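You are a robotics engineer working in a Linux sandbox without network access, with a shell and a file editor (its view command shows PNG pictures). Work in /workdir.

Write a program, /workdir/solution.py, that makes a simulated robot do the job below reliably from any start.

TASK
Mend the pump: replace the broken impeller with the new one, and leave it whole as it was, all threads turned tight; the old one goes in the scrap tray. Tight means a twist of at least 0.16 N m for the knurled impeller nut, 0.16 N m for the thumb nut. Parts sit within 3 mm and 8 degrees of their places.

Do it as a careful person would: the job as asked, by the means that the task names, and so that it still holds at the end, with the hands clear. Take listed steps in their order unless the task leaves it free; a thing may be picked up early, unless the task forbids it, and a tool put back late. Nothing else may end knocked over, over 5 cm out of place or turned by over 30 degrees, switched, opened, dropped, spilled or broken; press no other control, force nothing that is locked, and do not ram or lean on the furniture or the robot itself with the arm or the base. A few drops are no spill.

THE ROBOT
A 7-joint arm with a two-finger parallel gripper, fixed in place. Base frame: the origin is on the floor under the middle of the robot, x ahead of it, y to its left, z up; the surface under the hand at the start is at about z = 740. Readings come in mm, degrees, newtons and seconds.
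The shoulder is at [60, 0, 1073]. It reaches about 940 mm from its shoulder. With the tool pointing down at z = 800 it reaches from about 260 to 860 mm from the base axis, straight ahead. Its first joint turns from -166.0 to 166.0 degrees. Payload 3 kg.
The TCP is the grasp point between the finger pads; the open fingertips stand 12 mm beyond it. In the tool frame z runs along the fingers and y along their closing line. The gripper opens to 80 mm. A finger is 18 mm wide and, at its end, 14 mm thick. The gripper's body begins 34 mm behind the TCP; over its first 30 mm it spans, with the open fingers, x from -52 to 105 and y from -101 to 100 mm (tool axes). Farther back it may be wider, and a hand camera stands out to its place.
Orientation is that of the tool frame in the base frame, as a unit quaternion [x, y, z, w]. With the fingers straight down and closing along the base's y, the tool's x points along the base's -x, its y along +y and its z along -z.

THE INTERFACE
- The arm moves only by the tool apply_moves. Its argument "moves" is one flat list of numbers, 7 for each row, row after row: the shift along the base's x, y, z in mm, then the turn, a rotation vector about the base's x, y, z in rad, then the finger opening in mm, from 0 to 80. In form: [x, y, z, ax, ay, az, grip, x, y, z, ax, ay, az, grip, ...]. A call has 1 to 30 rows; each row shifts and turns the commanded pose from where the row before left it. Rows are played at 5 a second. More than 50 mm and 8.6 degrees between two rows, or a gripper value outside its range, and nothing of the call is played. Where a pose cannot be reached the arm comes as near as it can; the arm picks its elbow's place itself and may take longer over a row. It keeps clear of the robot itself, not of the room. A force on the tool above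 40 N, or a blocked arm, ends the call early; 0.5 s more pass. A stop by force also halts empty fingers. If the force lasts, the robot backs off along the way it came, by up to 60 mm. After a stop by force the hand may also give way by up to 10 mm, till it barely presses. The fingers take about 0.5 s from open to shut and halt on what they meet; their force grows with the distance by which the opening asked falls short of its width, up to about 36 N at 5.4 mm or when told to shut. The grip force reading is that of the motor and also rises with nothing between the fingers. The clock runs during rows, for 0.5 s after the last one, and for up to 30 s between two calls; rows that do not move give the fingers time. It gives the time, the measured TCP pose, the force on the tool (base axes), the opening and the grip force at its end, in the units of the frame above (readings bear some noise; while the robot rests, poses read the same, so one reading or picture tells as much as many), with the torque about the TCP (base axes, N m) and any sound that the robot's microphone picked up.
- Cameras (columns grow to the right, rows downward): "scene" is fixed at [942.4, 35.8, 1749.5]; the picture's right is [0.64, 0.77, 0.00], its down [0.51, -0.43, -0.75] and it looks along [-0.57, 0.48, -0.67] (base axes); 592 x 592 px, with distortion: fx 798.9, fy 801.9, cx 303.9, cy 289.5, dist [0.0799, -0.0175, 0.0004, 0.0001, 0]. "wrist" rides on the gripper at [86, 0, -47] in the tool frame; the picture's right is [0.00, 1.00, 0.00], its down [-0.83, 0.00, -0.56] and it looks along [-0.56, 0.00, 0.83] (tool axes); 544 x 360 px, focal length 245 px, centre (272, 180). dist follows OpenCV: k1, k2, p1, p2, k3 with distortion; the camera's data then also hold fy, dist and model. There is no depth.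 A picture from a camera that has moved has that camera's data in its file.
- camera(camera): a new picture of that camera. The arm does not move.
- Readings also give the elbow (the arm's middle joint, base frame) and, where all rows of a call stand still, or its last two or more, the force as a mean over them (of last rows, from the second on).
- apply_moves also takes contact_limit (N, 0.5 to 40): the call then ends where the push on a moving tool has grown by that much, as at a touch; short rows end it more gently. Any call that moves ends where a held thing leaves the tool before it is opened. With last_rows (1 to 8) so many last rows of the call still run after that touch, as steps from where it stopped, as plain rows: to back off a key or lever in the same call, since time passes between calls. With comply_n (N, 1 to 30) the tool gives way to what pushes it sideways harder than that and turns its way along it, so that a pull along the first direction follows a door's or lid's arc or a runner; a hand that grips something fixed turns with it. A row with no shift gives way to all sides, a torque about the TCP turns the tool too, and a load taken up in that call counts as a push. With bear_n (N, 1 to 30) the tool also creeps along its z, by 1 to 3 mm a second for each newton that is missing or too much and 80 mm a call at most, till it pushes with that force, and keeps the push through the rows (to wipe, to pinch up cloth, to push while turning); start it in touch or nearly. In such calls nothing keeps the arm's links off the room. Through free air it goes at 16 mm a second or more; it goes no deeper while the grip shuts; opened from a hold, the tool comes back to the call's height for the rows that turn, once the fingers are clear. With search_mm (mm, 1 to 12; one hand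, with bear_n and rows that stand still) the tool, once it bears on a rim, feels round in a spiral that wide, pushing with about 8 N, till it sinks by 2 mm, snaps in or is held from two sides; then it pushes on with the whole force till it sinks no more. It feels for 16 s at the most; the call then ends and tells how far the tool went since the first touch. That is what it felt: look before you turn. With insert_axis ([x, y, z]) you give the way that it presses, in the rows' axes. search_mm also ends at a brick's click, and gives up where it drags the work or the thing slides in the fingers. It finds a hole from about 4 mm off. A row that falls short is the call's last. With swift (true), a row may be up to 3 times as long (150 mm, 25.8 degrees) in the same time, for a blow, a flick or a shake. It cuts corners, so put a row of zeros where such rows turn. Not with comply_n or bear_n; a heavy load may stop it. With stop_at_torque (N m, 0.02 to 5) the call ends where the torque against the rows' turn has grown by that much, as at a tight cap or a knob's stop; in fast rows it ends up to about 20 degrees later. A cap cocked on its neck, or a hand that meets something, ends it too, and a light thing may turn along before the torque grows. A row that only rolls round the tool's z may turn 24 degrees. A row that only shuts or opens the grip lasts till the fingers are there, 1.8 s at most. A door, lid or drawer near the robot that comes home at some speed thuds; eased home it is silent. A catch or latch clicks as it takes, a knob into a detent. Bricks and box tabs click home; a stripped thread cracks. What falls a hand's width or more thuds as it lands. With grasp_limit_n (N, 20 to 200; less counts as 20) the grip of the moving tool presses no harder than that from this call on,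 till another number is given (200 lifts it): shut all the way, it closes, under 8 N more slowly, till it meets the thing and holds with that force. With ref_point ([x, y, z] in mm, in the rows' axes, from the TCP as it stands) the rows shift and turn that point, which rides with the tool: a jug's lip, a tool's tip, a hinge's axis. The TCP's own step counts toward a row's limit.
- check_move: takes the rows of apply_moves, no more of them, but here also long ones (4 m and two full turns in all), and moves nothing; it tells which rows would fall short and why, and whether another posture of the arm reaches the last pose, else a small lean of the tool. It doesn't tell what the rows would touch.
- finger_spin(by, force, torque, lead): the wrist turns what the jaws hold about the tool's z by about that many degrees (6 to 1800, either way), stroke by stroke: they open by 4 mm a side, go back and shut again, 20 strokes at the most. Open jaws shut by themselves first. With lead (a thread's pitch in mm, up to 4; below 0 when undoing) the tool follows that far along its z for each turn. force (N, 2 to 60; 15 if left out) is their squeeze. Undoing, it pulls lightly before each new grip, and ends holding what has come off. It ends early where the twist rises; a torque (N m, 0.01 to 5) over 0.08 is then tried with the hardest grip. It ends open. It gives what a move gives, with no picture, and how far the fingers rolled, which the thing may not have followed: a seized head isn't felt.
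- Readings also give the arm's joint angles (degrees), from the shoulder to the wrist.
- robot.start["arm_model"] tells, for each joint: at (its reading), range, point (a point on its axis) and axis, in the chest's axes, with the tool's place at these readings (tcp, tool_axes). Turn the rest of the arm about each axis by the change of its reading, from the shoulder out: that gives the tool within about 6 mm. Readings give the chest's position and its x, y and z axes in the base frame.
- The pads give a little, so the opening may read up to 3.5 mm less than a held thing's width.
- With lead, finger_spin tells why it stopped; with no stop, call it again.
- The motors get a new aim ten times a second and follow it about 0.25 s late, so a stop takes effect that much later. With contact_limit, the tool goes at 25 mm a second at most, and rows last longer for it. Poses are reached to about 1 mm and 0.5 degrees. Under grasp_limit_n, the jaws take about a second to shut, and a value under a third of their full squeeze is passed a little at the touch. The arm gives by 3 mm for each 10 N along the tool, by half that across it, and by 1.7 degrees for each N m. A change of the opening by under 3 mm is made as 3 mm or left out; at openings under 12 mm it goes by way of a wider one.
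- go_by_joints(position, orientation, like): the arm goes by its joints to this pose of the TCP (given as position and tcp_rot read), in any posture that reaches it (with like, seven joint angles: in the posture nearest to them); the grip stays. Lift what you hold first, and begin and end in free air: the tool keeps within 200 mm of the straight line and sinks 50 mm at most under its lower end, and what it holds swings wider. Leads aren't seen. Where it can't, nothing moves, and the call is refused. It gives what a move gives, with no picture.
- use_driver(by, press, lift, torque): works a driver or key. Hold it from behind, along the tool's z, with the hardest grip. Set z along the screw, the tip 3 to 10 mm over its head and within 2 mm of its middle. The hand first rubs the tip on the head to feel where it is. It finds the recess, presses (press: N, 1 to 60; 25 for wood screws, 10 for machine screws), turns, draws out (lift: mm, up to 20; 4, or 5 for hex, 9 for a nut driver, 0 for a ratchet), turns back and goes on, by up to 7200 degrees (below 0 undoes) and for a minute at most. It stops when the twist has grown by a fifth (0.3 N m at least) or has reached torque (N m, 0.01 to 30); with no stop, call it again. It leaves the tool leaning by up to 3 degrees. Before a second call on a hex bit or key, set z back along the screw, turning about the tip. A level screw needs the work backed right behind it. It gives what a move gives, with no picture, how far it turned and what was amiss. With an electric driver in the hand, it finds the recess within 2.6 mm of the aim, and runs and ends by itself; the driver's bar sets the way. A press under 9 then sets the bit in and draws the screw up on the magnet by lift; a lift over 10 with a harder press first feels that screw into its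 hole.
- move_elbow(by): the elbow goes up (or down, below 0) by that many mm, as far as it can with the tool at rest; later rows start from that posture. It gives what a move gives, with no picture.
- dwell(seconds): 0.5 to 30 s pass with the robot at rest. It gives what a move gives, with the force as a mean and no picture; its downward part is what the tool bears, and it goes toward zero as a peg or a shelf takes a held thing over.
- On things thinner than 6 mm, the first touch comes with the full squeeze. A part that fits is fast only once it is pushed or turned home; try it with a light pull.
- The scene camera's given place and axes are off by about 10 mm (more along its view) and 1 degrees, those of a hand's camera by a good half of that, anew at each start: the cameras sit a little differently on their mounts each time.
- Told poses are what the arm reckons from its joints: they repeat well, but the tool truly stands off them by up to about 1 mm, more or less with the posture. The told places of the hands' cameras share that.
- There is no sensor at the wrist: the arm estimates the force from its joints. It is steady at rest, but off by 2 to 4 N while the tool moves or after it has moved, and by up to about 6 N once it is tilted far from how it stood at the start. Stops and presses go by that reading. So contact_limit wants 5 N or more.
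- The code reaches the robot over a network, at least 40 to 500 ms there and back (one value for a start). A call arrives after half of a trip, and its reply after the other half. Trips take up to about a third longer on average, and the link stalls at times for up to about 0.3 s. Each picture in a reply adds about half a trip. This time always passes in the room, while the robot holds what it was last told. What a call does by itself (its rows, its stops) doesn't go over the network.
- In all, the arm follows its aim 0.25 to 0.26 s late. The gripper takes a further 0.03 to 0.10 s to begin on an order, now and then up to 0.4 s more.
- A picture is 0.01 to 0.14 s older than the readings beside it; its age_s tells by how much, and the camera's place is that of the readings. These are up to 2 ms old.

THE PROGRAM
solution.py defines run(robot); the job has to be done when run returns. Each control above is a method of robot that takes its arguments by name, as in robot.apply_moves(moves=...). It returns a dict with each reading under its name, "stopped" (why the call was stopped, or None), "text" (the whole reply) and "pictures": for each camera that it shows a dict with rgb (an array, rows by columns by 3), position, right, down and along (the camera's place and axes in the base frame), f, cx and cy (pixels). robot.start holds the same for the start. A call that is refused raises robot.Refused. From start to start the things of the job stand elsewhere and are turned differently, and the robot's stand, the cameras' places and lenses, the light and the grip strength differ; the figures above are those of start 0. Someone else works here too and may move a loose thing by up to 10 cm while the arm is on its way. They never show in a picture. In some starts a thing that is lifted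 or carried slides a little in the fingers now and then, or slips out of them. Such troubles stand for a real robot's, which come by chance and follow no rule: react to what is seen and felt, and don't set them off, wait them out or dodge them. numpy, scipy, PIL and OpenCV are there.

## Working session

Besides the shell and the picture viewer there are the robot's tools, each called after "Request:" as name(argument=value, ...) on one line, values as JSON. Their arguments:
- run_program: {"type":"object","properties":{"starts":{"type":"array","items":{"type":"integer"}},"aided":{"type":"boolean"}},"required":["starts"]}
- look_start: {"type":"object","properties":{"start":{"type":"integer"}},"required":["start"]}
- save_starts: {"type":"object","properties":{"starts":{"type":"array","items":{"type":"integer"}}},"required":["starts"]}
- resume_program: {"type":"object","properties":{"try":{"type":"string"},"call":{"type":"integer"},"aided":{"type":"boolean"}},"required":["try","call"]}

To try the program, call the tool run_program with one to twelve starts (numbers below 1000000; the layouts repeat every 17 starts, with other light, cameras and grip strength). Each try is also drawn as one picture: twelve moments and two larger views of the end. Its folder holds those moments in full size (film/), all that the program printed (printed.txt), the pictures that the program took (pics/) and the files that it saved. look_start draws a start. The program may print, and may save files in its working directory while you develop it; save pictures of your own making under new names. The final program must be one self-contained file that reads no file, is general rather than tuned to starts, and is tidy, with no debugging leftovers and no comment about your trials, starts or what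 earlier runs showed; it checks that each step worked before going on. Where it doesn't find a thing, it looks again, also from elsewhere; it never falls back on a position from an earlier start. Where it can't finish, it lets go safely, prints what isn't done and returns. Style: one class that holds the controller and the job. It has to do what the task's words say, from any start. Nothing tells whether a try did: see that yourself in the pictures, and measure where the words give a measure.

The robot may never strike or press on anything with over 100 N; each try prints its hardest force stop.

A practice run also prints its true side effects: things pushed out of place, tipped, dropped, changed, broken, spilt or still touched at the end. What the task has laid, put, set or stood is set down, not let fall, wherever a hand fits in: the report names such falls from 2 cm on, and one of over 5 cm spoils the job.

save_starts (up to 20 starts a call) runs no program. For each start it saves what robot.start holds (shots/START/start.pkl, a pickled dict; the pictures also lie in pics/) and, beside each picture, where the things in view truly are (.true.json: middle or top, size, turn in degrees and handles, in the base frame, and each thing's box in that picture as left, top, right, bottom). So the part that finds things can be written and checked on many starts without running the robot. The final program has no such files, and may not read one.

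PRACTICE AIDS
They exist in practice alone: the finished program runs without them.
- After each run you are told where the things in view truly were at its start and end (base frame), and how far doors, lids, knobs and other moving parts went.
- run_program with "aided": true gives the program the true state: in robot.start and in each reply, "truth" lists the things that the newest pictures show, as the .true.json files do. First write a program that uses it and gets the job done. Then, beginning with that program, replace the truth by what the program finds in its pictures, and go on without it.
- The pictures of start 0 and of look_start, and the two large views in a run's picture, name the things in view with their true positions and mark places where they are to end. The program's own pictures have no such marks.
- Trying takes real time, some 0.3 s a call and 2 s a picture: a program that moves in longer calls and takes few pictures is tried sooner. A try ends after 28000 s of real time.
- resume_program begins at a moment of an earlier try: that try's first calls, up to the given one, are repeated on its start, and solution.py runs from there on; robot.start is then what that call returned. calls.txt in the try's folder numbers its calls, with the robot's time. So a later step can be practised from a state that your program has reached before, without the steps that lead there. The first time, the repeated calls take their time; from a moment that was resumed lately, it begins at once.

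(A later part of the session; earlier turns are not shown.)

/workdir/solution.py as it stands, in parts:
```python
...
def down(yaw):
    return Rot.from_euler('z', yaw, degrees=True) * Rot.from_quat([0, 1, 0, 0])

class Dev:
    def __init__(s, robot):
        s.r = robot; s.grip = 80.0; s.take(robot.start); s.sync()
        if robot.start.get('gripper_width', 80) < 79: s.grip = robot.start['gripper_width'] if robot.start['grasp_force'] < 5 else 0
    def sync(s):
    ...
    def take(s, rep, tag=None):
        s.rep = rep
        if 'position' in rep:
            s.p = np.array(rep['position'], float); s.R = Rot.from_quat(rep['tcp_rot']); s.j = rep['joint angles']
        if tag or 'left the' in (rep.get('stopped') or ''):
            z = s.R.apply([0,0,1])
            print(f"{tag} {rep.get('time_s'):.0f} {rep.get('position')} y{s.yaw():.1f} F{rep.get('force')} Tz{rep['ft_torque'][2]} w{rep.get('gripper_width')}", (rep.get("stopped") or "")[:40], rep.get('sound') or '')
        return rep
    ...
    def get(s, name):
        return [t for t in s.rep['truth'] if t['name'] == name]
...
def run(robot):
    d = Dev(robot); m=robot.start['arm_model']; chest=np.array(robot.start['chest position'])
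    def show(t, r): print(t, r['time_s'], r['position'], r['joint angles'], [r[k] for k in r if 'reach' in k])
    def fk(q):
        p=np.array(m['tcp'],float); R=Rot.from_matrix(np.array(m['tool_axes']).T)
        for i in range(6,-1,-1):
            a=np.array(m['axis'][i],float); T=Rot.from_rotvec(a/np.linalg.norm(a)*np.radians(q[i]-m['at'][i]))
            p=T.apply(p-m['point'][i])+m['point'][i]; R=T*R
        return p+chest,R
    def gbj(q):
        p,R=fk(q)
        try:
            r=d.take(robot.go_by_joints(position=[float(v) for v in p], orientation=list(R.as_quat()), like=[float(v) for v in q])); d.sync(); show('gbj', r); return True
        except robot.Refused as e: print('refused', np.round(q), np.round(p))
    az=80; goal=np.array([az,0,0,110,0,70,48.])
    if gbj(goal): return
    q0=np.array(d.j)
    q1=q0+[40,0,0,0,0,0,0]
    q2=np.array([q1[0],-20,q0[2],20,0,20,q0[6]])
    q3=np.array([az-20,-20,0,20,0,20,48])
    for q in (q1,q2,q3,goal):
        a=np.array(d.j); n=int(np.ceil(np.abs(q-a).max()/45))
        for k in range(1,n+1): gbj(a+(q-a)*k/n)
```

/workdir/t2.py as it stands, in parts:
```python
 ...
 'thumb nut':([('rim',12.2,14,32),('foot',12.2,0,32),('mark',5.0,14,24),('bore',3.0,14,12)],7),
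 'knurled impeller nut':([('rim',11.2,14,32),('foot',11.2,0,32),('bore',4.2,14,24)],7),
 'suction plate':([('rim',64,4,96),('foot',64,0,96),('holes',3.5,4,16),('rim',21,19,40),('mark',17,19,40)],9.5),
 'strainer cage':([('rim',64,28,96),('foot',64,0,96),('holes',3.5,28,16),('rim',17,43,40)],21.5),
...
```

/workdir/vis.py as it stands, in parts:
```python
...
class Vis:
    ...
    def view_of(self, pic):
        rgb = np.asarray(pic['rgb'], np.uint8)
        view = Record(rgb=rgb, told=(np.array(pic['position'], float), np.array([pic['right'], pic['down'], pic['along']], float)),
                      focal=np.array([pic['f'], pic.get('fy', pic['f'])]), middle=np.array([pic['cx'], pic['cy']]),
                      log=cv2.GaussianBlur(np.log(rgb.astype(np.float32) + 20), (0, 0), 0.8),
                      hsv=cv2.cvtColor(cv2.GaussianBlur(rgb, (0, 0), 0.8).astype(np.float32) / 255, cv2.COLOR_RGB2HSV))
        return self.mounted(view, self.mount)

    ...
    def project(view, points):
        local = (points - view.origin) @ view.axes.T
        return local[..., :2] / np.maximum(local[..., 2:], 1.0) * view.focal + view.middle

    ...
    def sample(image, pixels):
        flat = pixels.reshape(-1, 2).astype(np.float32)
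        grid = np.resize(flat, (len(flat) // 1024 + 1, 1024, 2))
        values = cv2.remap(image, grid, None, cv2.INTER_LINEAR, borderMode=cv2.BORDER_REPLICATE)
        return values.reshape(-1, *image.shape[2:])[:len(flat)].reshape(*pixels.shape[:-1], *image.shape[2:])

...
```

```bash
cd /workdir && cat > t4.py <<'EOF'
import pickle,sys,glob,json
from vis import *
V=Vis()
tiles=[]
for st in (0,1,3,6,7,9,10,12,13,15,16):
    D=[pickle.load(open(f'runs/019_start{st}/c{k}.pkl','rb')) for k in range(3)]
    c=[t for t in D[0]['truth'] if t['name']=='strainer cage'][0]; P=np.array([*c['centre'][:2],740.])
    views=[V.view_of(d['pic']) for d in D]
    a=np.linspace(0,6.28,90); ring=P+150*np.c_[np.cos(a),np.sin(a),0*a]
    def chroma(v):
        L=cv2.GaussianBlur(np.log(v.rgb.astype(np.float32)+5),(0,0),1.5); return np.dstack([L[...,1]-L[...,0],L[...,1]-L[...,2],L.mean(-1)])
    S=[];per=[]
    for v in views:
        u=V.project(v,ring); ok=(u>0).all(1)&(u<[544,270]).all(1); S.append(V.sample(chroma(v),u)[ok]); per.append(np.round(np.median(S[-1],0),2))
    t=np.median(np.vstack(S),0); print(st,np.round(t,3),per)
    for v in views[:2]:
        C=chroma(v)-t; d=np.hypot(C[...,0],C[...,1])
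        im=v.rgb[...,::-1].copy(); m=np.clip(d/0.12*255,0,255).astype(np.uint8); m=cv2.applyColorMap(m,cv2.COLORMAP_JET)
        tiles+= [cv2.resize(im,None,fx=.5,fy=.5),cv2.resize(m,None,fx=.5,fy=.5)]
tiles=tiles[:42]
cv2.imwrite('v/a.png',np.vstack([np.hstack(tiles[i:i+6]) for i in range(0,len(tiles),6)]))
# hue statistics
for cam in ('wrist','scene'):
  out={}
  for s in range(60):
    S=pickle.load(open(f'shots/{s}/start.pkl','rb')); rgb=S['pictures'][cam]['rgb']
    hsv=cv2.cvtColor(cv2.GaussianBlur(np.asarray(rgb,np.uint8),(0,0),.8).astype(np.float32)/255,cv2.COLOR_RGB2HSV); hsv[...,0]=(hsv[...,0]+180)%360-180
    T=json.load(open(f'shots/{s}/pics/000_{cam}.true.json'))['things']
    for t in T:
        if 'box' in t and t['name'] in('thumb nut','new impeller','scrap tray'):
            l,tp,r,b=t['box']; p=hsv[max(tp,0):b,max(l,0):r].reshape(-1,3); p=p[(p[:,1]>.35)&(abs(p[:,0])<70)]
            if len(p)>20: out.setdefault(t['name'],[]).append(np.median(p,0))
  for k,v in out.items(): print(cam,k,len(v),np.round(np.percentile(v,[0,5,50,95,100],axis=0).T,2).tolist())
EOF
python3 t4.py
```

```text
0 [0.061 0.093 4.947] [array([0.06, 0.09, 4.95], dtype=float32), array([0.06, 0.09, 4.94], dtype=float32), array([0.06, 0.09, 4.94], dtype=float32)]
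1 [0.041 0.059 4.792] [array([0.04, 0.06, 4.87], dtype=float32), array([0.04, 0.06, 4.73], dtype=float32), array([0.04, 0.05, 4.82], dtype=float32)]
3 [0.103 0.068 4.815] [array([0.1 , 0.07, 4.82], dtype=float32), array([0.1 , 0.07, 4.74], dtype=float32), array([0.1 , 0.07, 4.87], dtype=float32)]
6 [0.105 0.064 4.807] [array([0.11, 0.07, 4.79], dtype=float32), array([0.11, 0.07, 4.8 ], dtype=float32), array([0.1 , 0.06, 4.83], dtype=float32)]
7 [0.058 0.064 4.876] [array([0.06, 0.06, 4.87], dtype=float32), array([0.06, 0.06, 4.82], dtype=float32), array([0.06, 0.06, 4.92], dtype=float32)]
9 [0.057 0.055 4.715] [array([0.06, 0.06, 4.72], dtype=float32), array([0.06, 0.06, 4.67], dtype=float32), array([0.06, 0.05, 4.78], dtype=float32)]
10 [0.06  0.076 4.772] [array([0.06, 0.07, 4.68], dtype=float32), array([0.06, 0.07, 4.78], dtype=float32), array([0.06, 0.08, 4.89], dtype=float32)]
12 [0.054 0.091 4.848] [array([0.05, 0.09, 4.9 ], dtype=float32), array([0.06, 0.09, 4.79], dtype=float32), array([0.05, 0.08, 4.86], dtype=float32)]
13 [0.048 0.12  4.818] [array([0.05, 0.12, 4.76], dtype=float32), array([0.05, 0.12, 4.86], dtype=float32), array([0.05, 0.12, 4.89], dtype=float32)]
15 [0.035 0.112 4.725] [array([0.04, 0.11, 4.71], dtype=float32), array([0.03, 0.11, 4.7 ], dtype=float32), array([0.03, 0.11, 4.77], dtype=float32)]
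16 [0.059 0.075 4.885] [array([0.05, 0.08, 4.87], dtype=float32), array([0.06, 0.08, 4.94], dtype=float32), array([0.06, 0.07, 4.86], dtype=float32)]
wrist new impeller 48 [[30.77, 34.03, 38.61, 43.81, 46.98], [0.57, 0.61, 0.71, 0.78, 0.79], [0.41, 0.44, 0.62, 0.88, 0.92]]
wrist thumb nut 98 [[16.8, 18.03, 19.35, 21.18, 21.54], [0.59, 0.62, 0.68, 0.74, 0.78], [0.45, 0.53, 0.74, 0.87, 0.95]]
wrist scrap tray 13 [[-0.87, -0.35, 1.09, 2.23, 2.65], [0.58, 0.6, 0.66, 0.7, 0.71], [0.53, 0.55, 0.67, 0.74, 0.75]]
scene new impeller 60 [[32.89, 34.84, 38.1, 42.79, 45.37], [0.63, 0.65, 0.72, 0.79, 0.8], [0.43, 0.47, 0.56, 0.69, 0.84]]
scene thumb nut 180 [[17.29, 18.33, 19.6, 20.77, 24.65], [0.6, 0.64, 0.7, 0.73, 0.75], [0.54, 0.57, 0.68, 0.79, 0.87]]
scene scrap tray 13 [[-0.55, -0.22, 1.65, 2.71, 2.76], [0.62, 0.63, 0.7, 0.74, 0.75], [0.54, 0.55, 0.6, 0.68, 0.7]]
```

View /workdir/v/a.png

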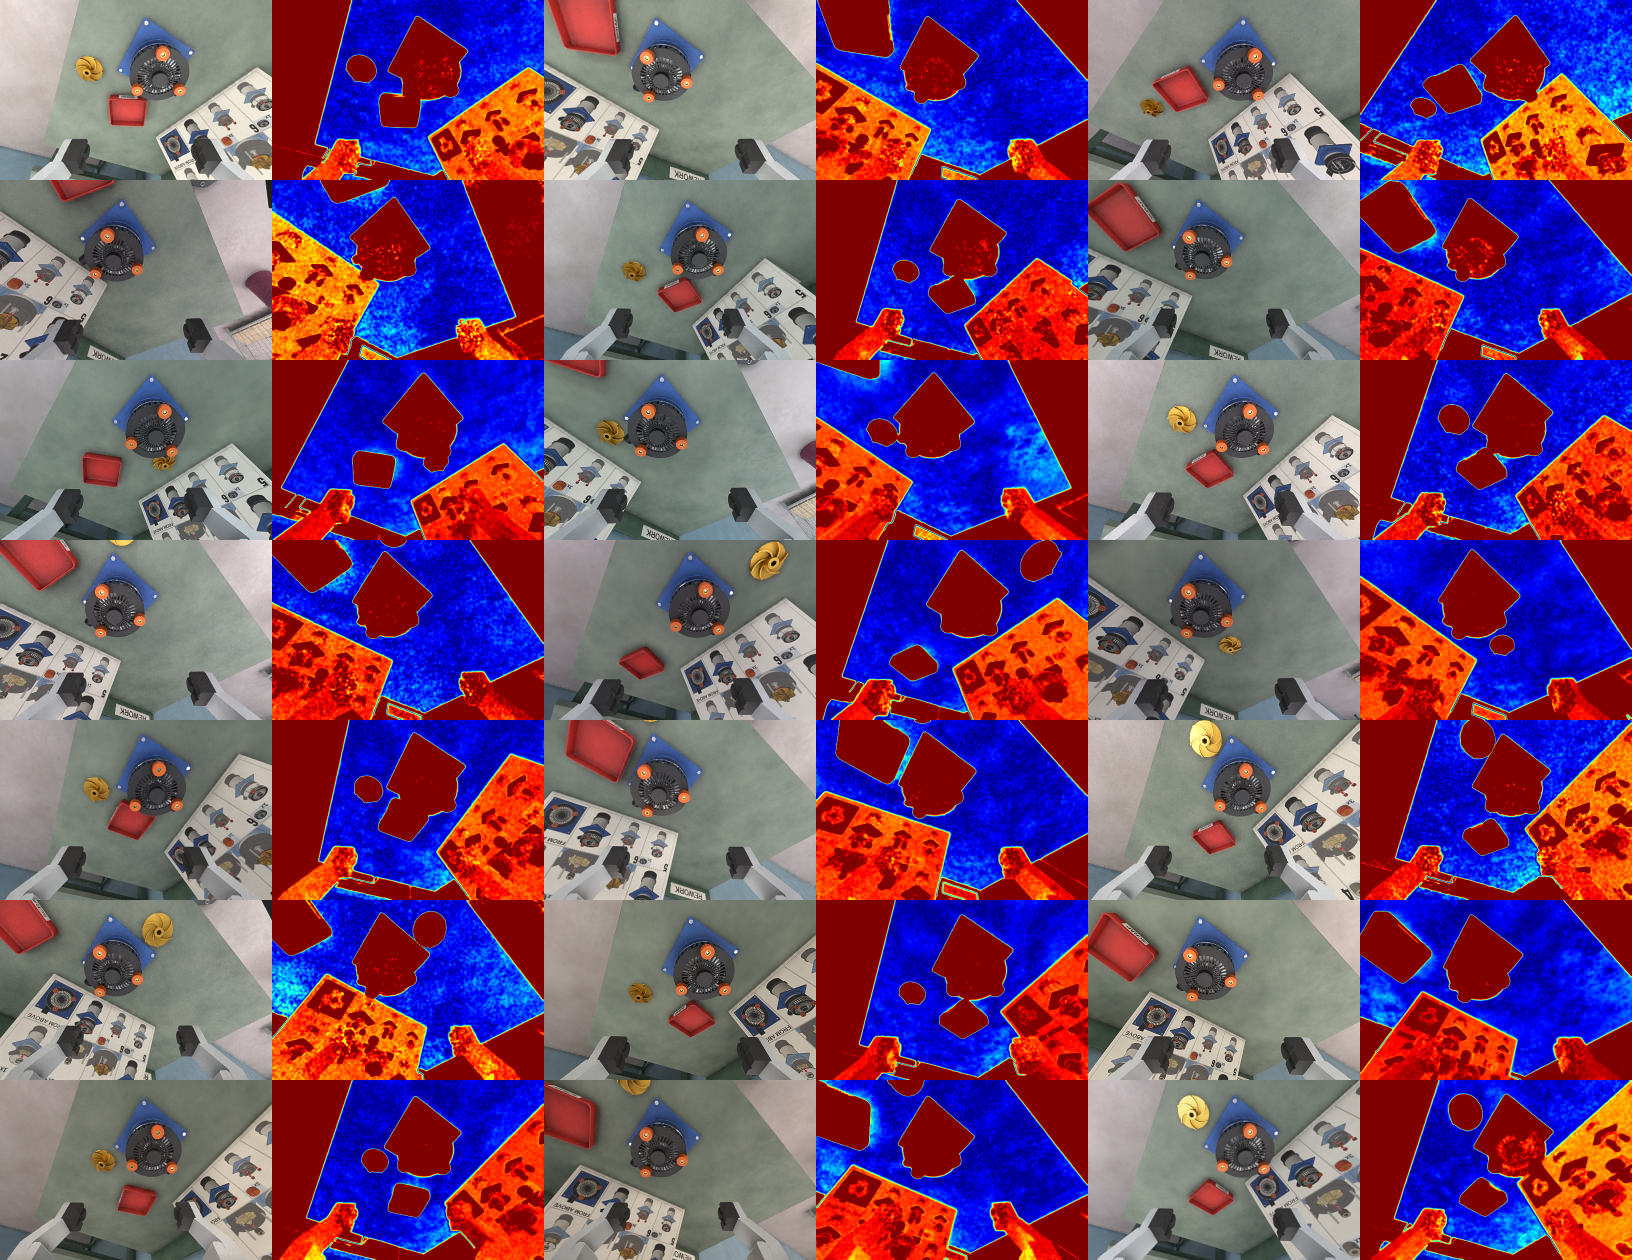

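```bash
cd /workdir && cat > pump.py <<'EOF'
"""Mends the pump: strips it, swaps the impeller and builds it up again.

Lengths are in mm and angles in degrees. A hand pose is [x, y, z, yaw, lean about x, lean about y].
The place of a part is the middle of its underside.
"""
from functools import partial
from itertools import combinations
from types import SimpleNamespace as Record

import cv2
import numpy as np
from scipy.optimize import least_squares
from scipy.spatial.transform import Rotation

UP = np.array([0.0, 0.0, 1.0])
FINGERS_DOWN = Rotation.from_quat([0, 1, 0, 0])
TABLE = 740.0
CELL = 5.0
REACH = 695.0
STROKE = (-84.0, 108.0)
TIGHT = 0.25

PUMP_RADIUS = 64.0
PUMP_TOP = 113.0
STUD_ANGLES = np.radians([90, 210, 330])
STUDS = 54.0 * np.c_[np.cos(STUD_ANGLES), np.sin(STUD_ANGLES), np.zeros(3)]
STUD_TIP = 109.5
SHAFT_TIP = 87.0
OUTLET = np.array([[28.0, 70.0, 55.0], [28.0, 78.0, 55.0], [28.0, 86.0, 55.0]])
TRAY_FLOOR = 4.0

# rings: the edges that a part shows, as (kind, radius, height, number of points, number of sides).
# face: a circle (radius, height) on which its colour shows. period: the turn after which it looks the same.
# hold: the height of the TCP over its underside. level, tip: the heights of its seat and of what it slips over.
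THUMB_NUT = dict(
    rings=[('rim', 12.2, 13.8, 32, 0), ('foot', 12.1, 0.4, 32, 0), ('mark', 4.95, 14.3, 24, 0), ('bore', 3.2, 14.1, 12, 0)],
    colour='orange', face=(8.5, 14), radius=12.2, height=14, period=0,
    hold=13.5, width=24, opening=36, level=98, tip=STUD_TIP, lead=1.0)
KNURLED_NUT = dict(
    rings=[('rim', 11.05, 14, 32, 0), ('foot', 11.15, 0.6, 32, 0), ('bore', 4.45, 14, 24, 0)],
    colour='grey', face=(8, 14), radius=11.1, height=14, period=0,
    hold=14.2, width=22, opening=34, level=74, tip=SHAFT_TIP, lead=1.25)
CAGE = dict(
    rings=[('rim', 64, 27.8, 96, 0), ('foot', 63.8, 0, 96, 0), ('holes', 3.6, 28.2, 16, 0), ('rim', 16.9, 42.2, 40, 0)],
    colour='dark', face=(56, 28), radius=64, height=43, period=120,
    hold=42.5, width=33, opening=48, level=70, tip=STUD_TIP, lead=0)
PLATE = dict(
    rings=[('rim', 63.85, 3.7, 96, 0), ('foot', 63.5, 0, 96, 0), ('holes', 3.57, 4, 16, 0), ('rim', 20, 19, 40, 0),
           ('mark', 16.6, 18.5, 40, 0)],
    colour='grey', face=(56, 4), radius=64, height=19, period=120,
    hold=18.5, width=41, opening=55, level=66, tip=STUD_TIP, lead=0)
IMPELLER = dict(
    rings=[('rim', 38.6, 3, 64, 0), ('foot', 38.4, 0, 64, 0), ('rim', 11.1, 27, 32, 0), ('hole', 5.2, 27.2, 36, 6)],
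    colour='brass', face=(31, 3), radius=38.6, height=27, period=60,
    hold=25.6, width=22.4, opening=36, level=47, tip=SHAFT_TIP, lead=0)
TRAY = dict(
    rings=[('rim', 62.5, 30, 64, 4), ('foot', 62.5, 0, 64, 4)],
    colour='red', face=(52, 30), radius=80, height=30, period=90, hold=30, level=0)


class PumpRepair:
    """The arm's controller, the seeing and the job."""

    def __init__(self, robot):
        self.robot = robot
        self.arm = robot.start['arm_model']
        self.chest = np.array(robot.start['chest position'], float)
        self.shoulder = self.chest + self.arm['point'][0]
        self.grip = 80.0
        self.held = None
        self.read(robot.start)
        origin, axes = self.told_camera(robot.start['pictures']['wrist'])
        to_tool = self.turn_of(self.pose).inv()
        self.lens = Record(origin=to_tool.apply(origin - self.pose[:3]), axes=to_tool.apply(axes))
        self.mount = np.zeros(6)
        self.table = TABLE
        self.tint = np.zeros(2)
        self.pump, self.pump_yaw = None, 0.0
        span = np.arange(-600, 1200, CELL)
        self.cells = np.dstack(np.meshgrid(span, span))
        self.free = np.zeros(self.cells.shape[:2], bool)
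        self.wall = None
        self.nuts = [self.new_part(f'thumb nut {k + 1}', THUMB_NUT) for k in range(3)]
        self.cage = self.new_part('strainer cage', CAGE)
        self.plate = self.new_part('suction plate', PLATE)
        self.knurled = self.new_part('impeller nut', KNURLED_NUT)
        self.old = self.new_part('broken impeller', dict(IMPELLER, colour='dark'))
        self.new = self.new_part('new impeller', IMPELLER)
        self.tray = self.new_part('scrap tray', TRAY)
        self.things = [*self.nuts, self.cage, self.plate, self.knurled, self.old, self.new, self.tray]

    def new_part(self, name, kind):
        return Record(name=name, model=self.outline(kind['rings']), place=None, yaw=0.0, spot=None,
                      seat=None, seat_yaw=0.0, rise=0.0, untouched=True, **kind)

    # ---- Geometry

    @staticmethod
    def about_z(angle):
        return Rotation.from_euler('z', angle, degrees=True)

    @staticmethod
    def nearest(angle, to, period=360.0):
        return angle + period * np.round((to - angle) / period)

    @staticmethod
    def apart(a, b):
        return np.linalg.norm(np.asarray(a)[..., :2] - np.asarray(b)[..., :2], axis=-1)

    @staticmethod
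    def circle(radius, z, count=12):
        angle = np.arange(count) * 2 * np.pi / count
        return np.c_[radius * np.cos(angle), radius * np.sin(angle), np.full(count, z)]

    @staticmethod
    def raised(pose, by):
        return pose + [0, 0, by, 0, 0, 0]

    def bearing(self, place):
        return np.degrees(np.arctan2(place[..., 1] - self.shoulder[1], place[..., 0] - self.shoulder[0]))

    def turn_of(self, pose):
        return Rotation.from_rotvec(np.radians([pose[4], pose[5], 0])) * self.about_z(pose[3]) * FINGERS_DOWN

    def hand(self, place, yaw, pitch=0.0, roll=0.0, back=0.0):
        """The pose at a place, or so far back from it that the camera comes nearer over it."""
        heading = self.about_z(yaw)
        return np.r_[place + heading.apply([back, 0, 0]), yaw, heading.apply([roll, pitch, 0])[:2]]

    def stretch(self, pose):
        """The distance from the shoulder to the wrist."""
        along = self.turn_of(pose).apply(UP)
        arm = pose[:3] - 207 * along - self.shoulder
        return np.hypot(arm @ along, np.linalg.norm(np.cross(arm, along)) - 88)

    def within_reach(self, pose):
        inward = -self.about_z(self.bearing(pose)).apply([5, 0, 0])
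        for _ in range(80):
            if self.stretch(pose) < REACH:
                break
            pose = pose + [*inward, 0, 0, 0]
        return pose

    # ---- The arm

    def read(self, reply, aim=None):
        """Takes in the readings, and keeps track of the commanded pose."""
        self.reply = reply
        self.force = np.array(reply['force'], float)
        self.width = reply['gripper_width']
        place, rot = np.array(reply['position'], float), Rotation.from_quat(reply['tcp_rot'])
        fingers = rot.apply(UP)
        axis = np.cross(-UP, fingers)
        lean = axis / max(np.linalg.norm(axis), 1e-9) * np.arctan2(np.linalg.norm(axis), -fingers[2])
        yaw = np.degrees((Rotation.from_rotvec(-lean) * rot * FINGERS_DOWN.inv()).as_rotvec()[2])
        self.pose = np.r_[place, self.nearest(yaw, self.bearing(place) - reply['joint angles'][6]), np.degrees(lean[:2])]
        self.short = any('out of reach' in key for key in reply)
        if aim is None or reply.get('stopped') or self.short:
            self.aim = self.pose.copy()
        else:
            self.aim = aim + (0.3 if np.linalg.norm(self.force) < 4 else 0) * (self.pose - aim)
        if self.held and self.width < self.held.width - 8:
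            part, self.held = self.held, None
            part.place = np.array([*place[:2], self.table])
            raise RuntimeError(f'the {part.name} slipped out of the fingers')

    def play(self, poses, grip=None, **options):
        """Plays one row for each pose; tells whether all of them ran."""
        self.grip = self.grip if grip is None else grip
        rows, last = [], self.aim
        for pose in poses:
            rows += [*(pose - last)[:3], *(self.turn_of(pose) * self.turn_of(last).inv()).as_rotvec(), self.grip]
            last = pose
        reply = self.robot.apply_moves(moves=[float(value) for value in rows], **options)
        self.read(reply, None if 'bear_n' in options else last)
        return not reply['stopped'] and not self.short

    def path(self, start, goal, step=40.0, turn=8.0):
        change = goal - start
        count = np.ceil(max(1, np.linalg.norm(change[:3]) / step, np.linalg.norm(change[3:]) / turn - 1e-3))
        return [start + change * (k + 1) / count for k in range(int(count))]

    def glide(self, goal, step=40.0, **options):
        poses = self.path(self.aim, goal, step)
        while len(poses) > 30:
            if not self.play(poses[:30], **options):
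                return False
            poses = self.path(self.aim, goal, step)
        return self.play(poses, **options)

    def move(self, goal, step=40.0):
        if not self.glide(goal, step):
            raise RuntimeError('the hand was held up on its way')

    def settle(self, goal):
        """Moves to a pose and works off what the joints' friction leaves."""
        self.move(goal, 15)
        for _ in range(4):
            error = goal - self.pose
            if np.abs(error[:2]).max() < 0.35 and abs(error[2]) < 0.6 and np.abs(error[3:]).max() < 0.35:
                break
            self.play([self.aim + 0.7 * np.clip(error, -3, 3)])

    def lower(self, z, limit=6.0, step=1.5):
        """Goes down to a height, or till the hand feels something; tells whether it got there."""
        return self.glide(self.raised(self.aim, z - self.aim[2]), step, contact_limit=limit)

    def jaws(self, opening):
        if opening:
            self.held = None
        self.play([self.aim], opening)

    def safe_height(self):
        """The height at which the fingers and their load clear the pump."""
        depth = 12.0
        if self.held:
            depth = self.held.offset[2] + self.held.radius * np.sin(np.radians(abs(self.held.pitch))) + 3
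        return self.table + PUMP_TOP + 15 + depth

    def rise(self):
        if self.aim[2] < self.safe_height() - 2:
            self.move(self.raised(self.aim, self.safe_height() - self.aim[2]), 25)

    def travel(self, goal):
        """Goes up, across and down."""
        if np.abs(goal - self.aim)[[0, 1, 3, 4, 5]].max() > 3:
            self.rise()
            self.move(self.raised(goal, max(0, self.safe_height() - goal[2])))
        if np.abs(goal - self.aim).max() > 1:
            self.move(goal)

    def raise_elbow(self):
        """Brings an elbow that has drifted sideways back over the line to the hand."""
        sideways = self.about_z(self.bearing(self.pose)).apply([0, 1, 0])
        if abs((self.reply['elbow'] - self.shoulder) @ sideways) > 70:
            self.read(self.robot.move_elbow(by=60))

    def by_joints(self, angles):
        place, rot = np.array(self.arm['tcp'], float), Rotation.from_matrix(np.array(self.arm['tool_axes']).T)
        for point, axis, at, angle in reversed(list(zip(self.arm['point'], self.arm['axis'], self.arm['at'], angles))):
            turn = Rotation.from_rotvec(np.array(axis) / np.linalg.norm(axis) * np.radians(angle - at))
            place, rot = turn.apply(place - point) + point, turn * rot
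        try:
            self.read(self.robot.go_by_joints(position=(place + self.chest).tolist(), orientation=rot.as_quat().tolist(),
                                              like=[float(angle) for angle in angles]))
        except self.robot.Refused:
            return False
        return True

    def take_posture(self, bearing):
        """Brings the elbow up, by way of an upright arm where the robot's own mast is in the way."""
        ready = np.array([bearing, 0, 0, 110, 0, 70, 0.0])
        if self.by_joints(ready):
            return
        now = np.array(self.reply['joint angles'], float)
        for goal in (now + [40, 0, 0, 0, 0, 0, 0], [now[0] + 40, -20, now[2], 20, 0, 20, now[6]],
                     [bearing - 20, -20, 0, 20, 0, 20, 48], ready):
            start = np.array(self.reply['joint angles'], float)
            count = int(np.ceil(np.abs(goal - start).max() / 45))
            arrived = [self.by_joints(start + (goal - start) * (k + 1) / count) for k in range(count)]
        if not all(arrived[-1:]):
            raise RuntimeError('the arm found no way to its working posture')

    # ---- Pictures

    @staticmethod
    def told_camera(picture):
        return np.array(picture['position'], float), np.array([picture['right'], picture['down'], picture['along']], float)

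    def view_of(self, picture):
        rgb = np.asarray(picture['rgb'], np.uint8)
        hue, saturation, value = cv2.split(cv2.cvtColor(cv2.GaussianBlur(rgb, (0, 0), 0.8).astype(np.float32) / 255,
                                                        cv2.COLOR_RGB2HSV))
        soft = cv2.GaussianBlur(np.log(rgb.astype(np.float32) + 5), (0, 0), 1.5)
        view = Record(told=self.told_camera(picture), focal=np.array([picture['f'], picture.get('fy', picture['f'])]),
                      middle=np.array([picture['cx'], picture['cy']]), hue=(hue + 180) % 360 - 180, saturation=saturation,
                      value=value, chroma=soft[..., 1:2] - soft[..., ::2],
                      log=cv2.GaussianBlur(np.log(rgb.astype(np.float32) + 20), (0, 0), 0.8))
        view.origin, view.axes = view.told
        return view

    def look(self):
        """A picture from the hand, with the hand's pose and a mask of what the fingers leave in sight."""
        view = self.view_of(self.robot.camera(camera='wrist')['pictures']['wrist'])
        self.remount(view, self.mount)
        view.rot = Rotation.from_matrix(view.told[1].T @ self.lens.axes)
        view.tcp = view.told[0] - view.rot.apply(self.lens.origin)
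        view.sight = np.zeros_like(view.value)
        view.sight[3:-3, 3:-3] = 1
        for side in (-1, 1):
            for piece in (((12.5, 0, 15), (-12, 0, 19)), ((-10, 0, 19), (-34, 6, 45))):
                corners = np.array([[x, side * (self.width / 2 + y), z] for z, *ys in piece for y in ys for x in (-10, 10)])
                pixels = self.project(view, view.tcp + view.rot.apply(corners))
                cv2.fillConvexPoly(view.sight, cv2.convexHull(np.round(pixels).astype(np.int32)), 0)
        return view

    @staticmethod
    def remount(view, mount):
        """Corrects the told camera by a shift and a turn (in 0.01 rad) in its own axes."""
        origin, axes = view.told
        view.origin = origin + mount[:3] @ axes
        view.axes = Rotation.from_rotvec(mount[3:] / 100).as_matrix() @ axes

    @staticmethod
    def project(view, points):
        local = (points - view.origin) @ view.axes.T
        return local[..., :2] / np.maximum(local[..., 2:], 1e-2) * view.focal + view.middle

    @staticmethod
    def on_plane(view, pixels, z):
        ray = (pixels - view.middle) / view.focal @ view.axes[:2] + view.axes[2]
        return view.origin + ray * (z - view.origin[2]) / np.minimum(ray[..., 2:], -1e-3)

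    @staticmethod
    def sample(image, pixels):
        flat = np.clip(pixels, -9, 9999).reshape(-1, 2).astype(np.float32)
        grid = np.resize(flat, (len(flat) // 1024 + 1, 1024, 2))
        values = cv2.remap(np.asarray(image, np.float32), grid, None, cv2.INTER_LINEAR, borderMode=cv2.BORDER_REPLICATE)
        return values.reshape(-1, *image.shape[2:])[:len(flat)].reshape((*pixels.shape[:-1], *image.shape[2:]))

    def mask(self, view, colour):
        hues = {'red': (-15, 9), 'orange': (11, 28), 'brass': (27, 62)}
        if colour in hues:
            return (view.hue > hues[colour][0]) & (view.hue < hues[colour][1]) & (view.saturation > 0.33)
        bare = np.linalg.norm(view.chroma - self.tint, axis=-1) < 0.055
        usual = np.median(view.value[bare]) if bare.any() else 0.5
        if colour == 'dark':
            return view.value < 0.8 * usual
        if colour == 'grey':
            return (view.saturation < 0.33) & (~bare | (view.value > 1.2 * usual))
        return bare & (view.value > 0.45 * usual)

    # ---- Edge models

    @staticmethod
    def outline(rings):
        """Rows of: point, outward normal, the side it is seen from, whether it bounds a wall, dark inside, keyed."""
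        rows = []
        for kind, radius, z, count, sides in rings:
            angle = (np.arange(count) + 0.5) * 2 * np.pi / count
            facing = np.round(angle * sides / (2 * np.pi)) * 2 * np.pi / sides if sides else angle
            ring = (radius / np.cos(angle - facing))[:, None] * np.c_[np.cos(angle), np.sin(angle), 0 * angle] + z * UP
            flags = [-1 if kind == 'foot' else 1, kind in ('rim', 'foot'), kind in ('bore', 'hole', 'holes'),
                     kind == 'holes' or sides > 0]
            for centre in STUDS if kind == 'holes' else [0]:
                rows.append(np.c_[ring + centre, np.cos(facing), np.sin(facing), 0 * angle, np.tile(flags, (count, 1))])
        return np.vstack(rows)

    def edges(self, view, model, place, rot):
        """Where a model's edge points lie in a picture, their normals there, and which of them are in sight."""
        turn = rot.as_matrix()
        points = np.asarray(place)[..., None, :] + model[:, :3] @ turn.T
        outward = model[:, 3:6] @ turn.T
        pixels = self.project(view, points)
        along = self.project(view, points + 0.1 * np.cross(turn[:, 2], outward)) - pixels
        sight = view.origin - points
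        above = sight @ turn[:, 2]
        normal = along[..., ::-1] * [-1, 1] * np.sign(above)[..., None] / (np.linalg.norm(along, axis=-1)[..., None] + 1e-9)
        slant = 0.1 * np.linalg.norm(sight, axis=-1)
        seen = (above * model[:, 6] > slant) | ((model[:, 7] > 0) & ((sight * outward).sum(-1) > slant))
        return pixels, normal, seen & (self.sample(view.sight, pixels) > 0.9)

    @staticmethod
    def contrast(step, dark):
        return np.where(dark > 0, step.mean(-1), np.sqrt((step ** 2).mean(-1)))

    def match(self, view, model, places, rot):
        """How well the picture's edges agree with the model at each of many places."""
        scores = []
        for chunk in np.array_split(places, len(places) // 1000 + 1):
            pixels, normal, seen = self.edges(view, model, chunk, rot)
            across, along = (self.sample(view.log, pixels + way) - self.sample(view.log, pixels - way)
                             for way in (1.3 * normal, 1.3 * normal[..., ::-1] * [-1, 1]))
            strength = np.maximum(self.contrast(across, model[:, 8]) - np.sqrt((along ** 2).mean(-1)), 0)
            scores.append((strength / (strength + 0.08) * seen).sum(-1) / np.maximum(seen.sum(-1), 0.4 * len(model)))
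        return np.concatenate(scores)

    def fit(self, view, model, pose_of, spread):
        """Fits the parameters of pose_of to the picture's edges; gives them and the share of edges that were found."""
        spread = np.asarray(spread, float)
        x, index = np.zeros(len(spread)), np.arange(len(model))

        def miss(x):
            place, rot = pose_of(x)
            return ((self.project(view, place + rot.apply(model[:, :3])) - found) * normal).sum(1)

        for reach in (4, 2.5, 1.5, 1.5):
            pixels, normal, seen = self.edges(view, model, *pose_of(x))
            offsets = np.arange(-reach - 0.75, reach + 0.76, 0.25)
            profile = np.exp(self.sample(view.log, pixels[:, None] + offsets[:, None] * normal[:, None]))
            step = (profile[:, 4:] - profile[:, :-4]) / profile.mean((1, 2))[:, None, None]
            strength, offsets = self.contrast(step, model[:, 8:9]), offsets[3:-3]
            peak = (strength[:, 1:-1] >= strength[:, :-2]) & (strength[:, 1:-1] >= strength[:, 2:])
            best = np.argmax(peak * strength[:, 1:-1] * np.exp(-0.5 * (offsets / reach) ** 2), 1)
            a, b, c = (strength[index, best + k] for k in range(3))
            shift = offsets[best] + 0.25 * np.clip(0.5 * (a - c) / np.minimum(a - 2 * b + c, -1e-6), -1, 1)
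            weight = seen * peak[index, best] * np.clip(b / 0.08, 0, 1) * (b > 0.02)
            found = pixels + shift[:, None] * normal
            for _ in range(3):
                error = miss(x)
                slope = np.array([miss(x + 0.01 * unit) - error for unit in np.eye(len(x))]).T / 0.01
                trust = slope.T * weight / (1 + (error / (0.35 * reach)) ** 2) ** 2
                x = x - np.linalg.solve(trust @ slope + np.diag(spread ** -2), trust @ error + x / spread ** 2)
        return x, (weight * (np.abs(miss(x)) < 0.9)).sum() / max(seen.sum(), 0.4 * len(model))

    def refine(self, view, part, place, yaw, spread):
        """Fits an upright part from a place near its own; gives place, yaw and quality."""
        x, quality = self.fit(view, part.model, lambda x: (place + x[:3], self.about_z(yaw + x[3])), [*spread, 1e-2])
        place = place + x[:3]
        if part.period:
            keyed = part.model[part.model[:, 9] > 0]
            yaws = yaw + np.arange(-part.period / 2, part.period / 2, 1.0)
            yaw = max(yaws, key=lambda turn: self.match(view, keyed, place[None], self.about_z(turn))[0])
            x, quality = self.fit(view, part.model, lambda x: (place + x[:3], self.about_z(yaw + x[3])), [*spread, 3])
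            place, yaw = place + x[:3], yaw + x[3]
        return place, yaw, quality

    def search(self, view, part, around, radius, allowed=None):
        """The best fit of an upright part on the level of a place, within a radius of it."""
        step = 1.5 * (view.origin[2] - around[2]) / view.focal[0]
        span = np.arange(-radius, radius + step, step)
        places = around + np.stack(np.meshgrid(span, span, [0]), -1).reshape(-1, 3)
        places = places[self.apart(places, around) <= radius]
        if allowed:
            places = places[allowed(places)]
        shown = self.sample(self.mask(view, part.colour) * view.sight, self.project(view, places[:, None] + self.circle(*part.face)))
        share = shown.mean(1)
        places = places[share >= max(0.5, share.max(initial=0) - 0.25)]
        best = around, part.yaw, 0.0
        if len(places):
            yaws = part.yaw + (np.arange(-44, 45, 4) if part is self.tray else np.zeros(1))
            scores = np.array([self.match(view, part.model[::2], places, self.about_z(yaw)) for yaw in yaws])
            for _ in range(3):
                turn, index = np.unravel_index(scores.argmax(), scores.shape)
                if scores[turn, index] > 0:
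                    best = max(best, self.refine(view, part, places[index], yaws[turn], [3, 3, 0.1]), key=lambda fit: fit[2])
                    scores[:, self.apart(places, places[index]) < 4 * step] = 0
        return best

    # ---- The pump and the table

    def nut_triangle(self, view, distortion=None):
        """The pump's middle and yaw from three orange blobs that lie as its thumb nuts do, or None."""
        _, _, stats, centres = cv2.connectedComponentsWithStats(self.mask(view, 'orange').astype(np.uint8))
        pixels = centres[1:][stats[1:, cv2.CC_STAT_AREA] > 25]
        if len(pixels) < 3:
            return None
        if distortion is not None:
            matrix = np.array([[view.focal[0], 0, view.middle[0]], [0, view.focal[1], view.middle[1]], [0, 0, 1]])
            pixels = cv2.undistortPoints(pixels[:, None], matrix, np.array(distortion, float), P=matrix)[:, 0]
        points = self.on_plane(view, pixels, self.table + PUMP_TOP - 6)
        side = self.apart(STUDS[0], STUDS[1])
        error, corners = min(((np.abs(self.apart(trio, np.roll(trio, 1, 0)) - side).max(), trio)
                              for trio in map(np.array, combinations(points, 3))), key=lambda pair: pair[0])
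        middle = corners.mean(0)
        if error > 14 or self.apart(middle, self.shoulder) > 950:
            return None
        spokes = (corners - middle) @ [1, 1j, 0]
        return np.array([*middle[:2], self.table]), np.degrees(np.angle((spokes ** 3).sum())) / 3 - 90

    def overview(self, place, side, height=290.0):
        self.travel(self.within_reach(self.hand(np.array([*place[:2], self.table + height]), self.bearing(place) + side)))
        return self.look()

    def spot_pump(self):
        """Finds the pump roughly: in the room's picture, else by looking over the table from the hand."""
        picture = self.robot.camera(camera='scene')['pictures']['scene']
        seen = self.nut_triangle(self.view_of(picture), picture.get('dist'))
        self.take_posture(min(self.bearing(seen[0] if seen else self.pose), 100))
        sweep = [self.shoulder + self.about_z(bearing).apply([560, 0, 0]) for bearing in (90, 60, 30, 0, -30, -60)]
        for place in ([seen[0]] if seen else []) + sweep:
            seen = self.nut_triangle(self.overview(place, 0, 330))
            if seen:
                self.pump, self.pump_yaw = seen
                return
        raise RuntimeError('the pump is not in sight')

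    def calibrate(self, views):
        """Solves for the pump's pose and the hand camera's true mounting, from the thumb nuts seen from all sides."""
        nut = self.nuts[0]
        top = nut.height * UP

        def seats(x):
            return self.pump + x[6:9] + nut.level * UP + self.about_z(self.pump_yaw + x[9]).apply(STUDS)

        def errors(x):
            for view in views:
                self.remount(view, x[:6])
            tops = seats(x) + top
            return np.r_[np.ravel([self.project(view, tops[k]) - pixel for view, k, pixel in sightings]), x[:3] / 20, x[3:6] / 4]

        x = np.r_[self.mount, np.zeros(4)]
        for radius in (32, 4):
            sightings = []
            for view in views:
                for k, seat in enumerate(seats(x)):
                    place = self.search(view, nut, seat, radius)[0]
                    place, _, quality = self.refine(view, nut, place, 0, [3, 3, 3])
                    if quality > 0.55:
                        sightings.append((view, k, self.project(view, place + top)))
            if len(sightings) < 2 * len(views):
                raise RuntimeError('the thumb nuts are not seen well enough')
            x = least_squares(errors, x, loss='soft_l1', f_scale=0.5).x
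            error = np.median(np.abs(errors(x)))
        if error > 0.6:
            raise RuntimeError('the views of the pump disagree')
        self.mount, self.pump, self.pump_yaw = x[:6], self.pump + x[6:9], self.pump_yaw + x[9]
        self.table = self.pump[2]

    def seen_at(self, views, layer, points):
        """The values of one layer of the pictures at those of the points that are in sight."""
        pixels = [self.project(view, points) for view in views]
        return np.concatenate([self.sample(getattr(view, layer), at)[self.sample(view.sight, at) > 0.9]
                               for view, at in zip(views, pixels)])

    def chart(self, view):
        """Enters what a picture shows of the bare table in the map."""
        pixels = self.project(view, np.dstack([self.cells, np.full(self.free.shape, self.table)]))
        slope = self.apart(self.cells, view.origin) / (view.origin[2] - self.table)
        seen = (self.sample(view.sight, pixels) > 0.9) & (slope < 2.2)
        bare = seen & (self.sample(self.mask(view, 'table'), pixels) > 0.5)
        self.free = np.where(seen & (slope < 0.6), bare, self.free | bare)

    def on_map(self, layer, points):
        return self.sample(layer, (points[..., :2] - self.cells[0, 0]) / CELL)

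    @staticmethod
    def room_in(area):
        return CELL * cv2.distanceTransform(area.astype(np.uint8), cv2.DIST_L2, 5)

    def chart_walls(self):
        """Takes every wide area behind the table's front that isn't bare table for something tall."""
        behind = np.any([self.on_map(self.free, self.cells * share) > 0.9 for share in np.arange(0.4, 1, 0.03)], 0)
        tall = self.room_in(self.room_in(behind & ~self.free) < 90) < 95
        self.wall = self.room_in(~tall) - self.room_in(tall)

    def survey(self):
        """Measures the pump, maps the table, finds the new impeller and the tray, and plans where the parts will lie."""
        self.spot_pump()
        high = [self.overview(self.pump, side) for side in (-90, 0, 90, 180)]
        near = []
        for height, side, roll in ((165, 144, 0), (165, 48, 0), (185, 20, 20), (185, 20, -20), (165, -48, 0)):
            self.move(self.within_reach(self.hand(self.pump + height * UP, self.bearing(self.pump) + side, roll=roll)))
            near.append(self.look())
        self.calibrate(high + near)
        self.pump_yaw = min(self.pump_yaw + np.array([0, 120, 240]), key=lambda yaw: np.mean(
            self.seen_at(high, 'value', self.pump + self.about_z(yaw).apply(OUTLET))))
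        self.tint = np.median(self.seen_at(high, 'chroma', self.pump + self.circle(150, 0, 90)), 0)
        for view in high:
            self.chart(view)
        self.chart_walls()
        for part, middle in zip(self.things[:-1], [*self.about_z(self.pump_yaw).apply(STUDS), *np.zeros((5, 3))]):
            part.seat = self.pump + middle + part.level * UP
            part.seat_yaw = part.yaw = self.pump_yaw
            part.place = None if part is self.new else part.seat
        for thing in (self.new, self.tray):
            if not any(self.sight(view, thing, self.pump, 480) for view in high):
                thing.place = self.pump
                self.locate(thing)
        for part in (self.cage, self.plate, *self.nuts, self.knurled):
            self.choose_spot(part)

    def choose_spot(self, part):
        """Picks a place for a part: roomy, handy, and clear of the robot's mast."""
        room = self.room_in(cv2.medianBlur(self.free.astype(np.uint8), 3))
        for other in self.things:
            for place in (other.place, other.spot):
                if other is not part and place is not None:
                    room = np.minimum(room, self.apart(self.cells, place) - other.radius)
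        room -= part.radius
        way, reach, bearing = self.apart(self.cells, self.pump), self.apart(self.cells, self.shoulder), self.bearing(self.cells)
        cost = way + sum(weight * np.maximum(excess, 0) for weight, excess in (
            (6, 45 - room), (3, 200 - way), (2, 170 - self.wall), (8, bearing - 108), (2, reach - 690), (2, 440 - reach)))
        cost[(room < 15) | (way < 150) | (reach < 370) | (reach > 750) | (bearing > 118)] = np.inf
        if not np.isfinite(cost.min()):
            raise RuntimeError(f'there is no room for the {part.name}')
        part.spot = np.array([*self.cells[np.unravel_index(cost.argmin(), cost.shape)], self.table])

    def check_spot(self, part):
        """Looks whether the place meant for a part is still bare, and picks another if it isn't."""
        for _ in range(4):
            self.travel(self.within_reach(self.hand(part.spot + 200 * UP, self.bearing(part.spot), back=10)))
            self.chart(self.look())
            if self.free[self.apart(self.cells, part.spot) < part.radius + 10].mean() > 0.97:
                return
            self.choose_spot(part)

    # ---- Finding things

    def sight(self, view, thing, around, radius):
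        """Looks in a picture for a thing that stands on the table, and notes its place."""
        def allowed(places):
            clear = (self.apart(places, self.pump) > PUMP_RADIUS + thing.radius) & (self.on_map(self.wall, places) > 0)
            for other in self.things:
                if other is not thing and other.place is not None and other.colour == thing.colour:
                    clear &= self.apart(places, other.place) > other.radius
            return clear

        place, yaw, quality = self.search(view, thing, np.array([*around[:2], self.table]), radius, allowed)
        if quality > 0.55:
            thing.place, thing.yaw = place, yaw
        return quality > 0.55

    def locate(self, thing):
        """Looks for a thing round its last place, from several sides and then from higher up."""
        last = thing.place
        for height, radius in ((200, 150), (320, 450)):
            for side in (0, 90, 180, -90):
                if self.sight(self.overview(last, side, height), thing, last, radius):
                    return
        raise RuntimeError(f'the {thing.name} is not in sight')

    def viewpoint(self, part, pose):
        """A pose over a grip from which the part is seen nearly from above."""
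        pose = self.raised(pose, 75)
        back = pose + [*self.about_z(pose[3]).apply([min(45, 78 - part.radius), 0, 0]), 0, 0, 0]
        return self.within_reach(back if self.clearance(back, part) > 10 else pose)

    def seat_hand(self, part):
        """The hand's yaw at a seat: for keyed parts, with the camera between two studs."""
        bearing = self.bearing(part.seat)
        return self.nearest(self.pump_yaw + 90, bearing + 20, 120) if part.period else bearing + 12

    def on_seat(self, part):
        """Looks whether a part sits on its studs or shaft, and notes how far it stands over its seat."""
        pose = self.hand(part.seat + part.hold * UP, self.seat_hand(part))
        self.travel(self.viewpoint(part, pose) if part.period else self.raised(pose, 75))
        view = self.look()
        places = part.seat + np.arange(0 if part.untouched else -2, 0.1 if part.untouched else 25, 0.5)[:, None] * UP
        start = places[self.match(view, part.model, places, self.about_z(part.seat_yaw)).argmax()]
        place, yaw, quality = self.refine(view, part, start, part.seat_yaw, [1, 1, 0.3] if part.untouched else [0.3, 0.3, 2])
        shown = self.sample(self.mask(view, part.colour), self.project(view, place + self.circle(*part.face))).mean()
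        seen = quality > 0.55 and shown > 0.4 and self.apart(place, part.seat) < 2
        if seen and part.untouched and part is not self.old:
            part.seat, part.seat_yaw = np.array([*place[:2], part.seat[2]]), yaw
        if seen:
            part.place, part.yaw, part.rise = place, yaw, 0.0 if part.untouched else place[2] - part.seat[2]
        return seen or part.untouched

    # ---- Gripping and carrying

    def clearance(self, pose, part):
        """The least gap between the hand at a pose and everything but the part that it handles."""
        body = [[x, y, z] for x in (-52, -13, 26, 65, 105) for y in np.linspace(-101, 101, 9) for z in (-34, -110)]
        fingers = [[x, side * (part.opening / 2 + y), z] for x in (-9, 9) for side in (-1, 1) for y, z in ((14, 12), (28, -25))]
        points = pose[:3] + self.turn_of(pose).apply(body + fingers)
        posts = [(self.pump, PUMP_RADIUS, PUMP_TOP)]
        posts += [(self.pump + point, 15, 62) for point in self.about_z(self.pump_yaw).apply(OUTLET)]
        posts += [(other.place, other.radius, other.height) for other in self.things
                  if other is not part and other.place is not None and not (other is self.tray and part is self.old)]
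        gaps = [np.maximum(self.apart(points, place) - radius, points[:, 2] - self.table - top).min() for place, radius, top in posts]
        return min(*gaps, points[:len(body), 2].min() - self.table, self.on_map(self.wall, points).min() + 15)

    def best_hand(self, part, pose_of, yaws, pitches):
        """Of the poses for these yaws and pitches, the one that is in reach, clear, upright and least turned."""
        def merit(choice):
            pose = pose_of(*choice)
            side = choice[0] - self.bearing(pose)
            if not -112 < side < 200:
                return -np.inf
            return (min(self.clearance(pose, part), 20) - 3 * max(0, self.stretch(pose) - REACH)
                    - 0.6 * abs(choice[1] - pitches[0]) - 0.01 * abs(side - 12))

        return max(((yaw, pitch) for yaw in yaws for pitch in pitches), key=merit)

    def any_yaw(self, place):
        return self.bearing(place) + np.arange(-105, 196, 15)

    def plan_grip(self, part):
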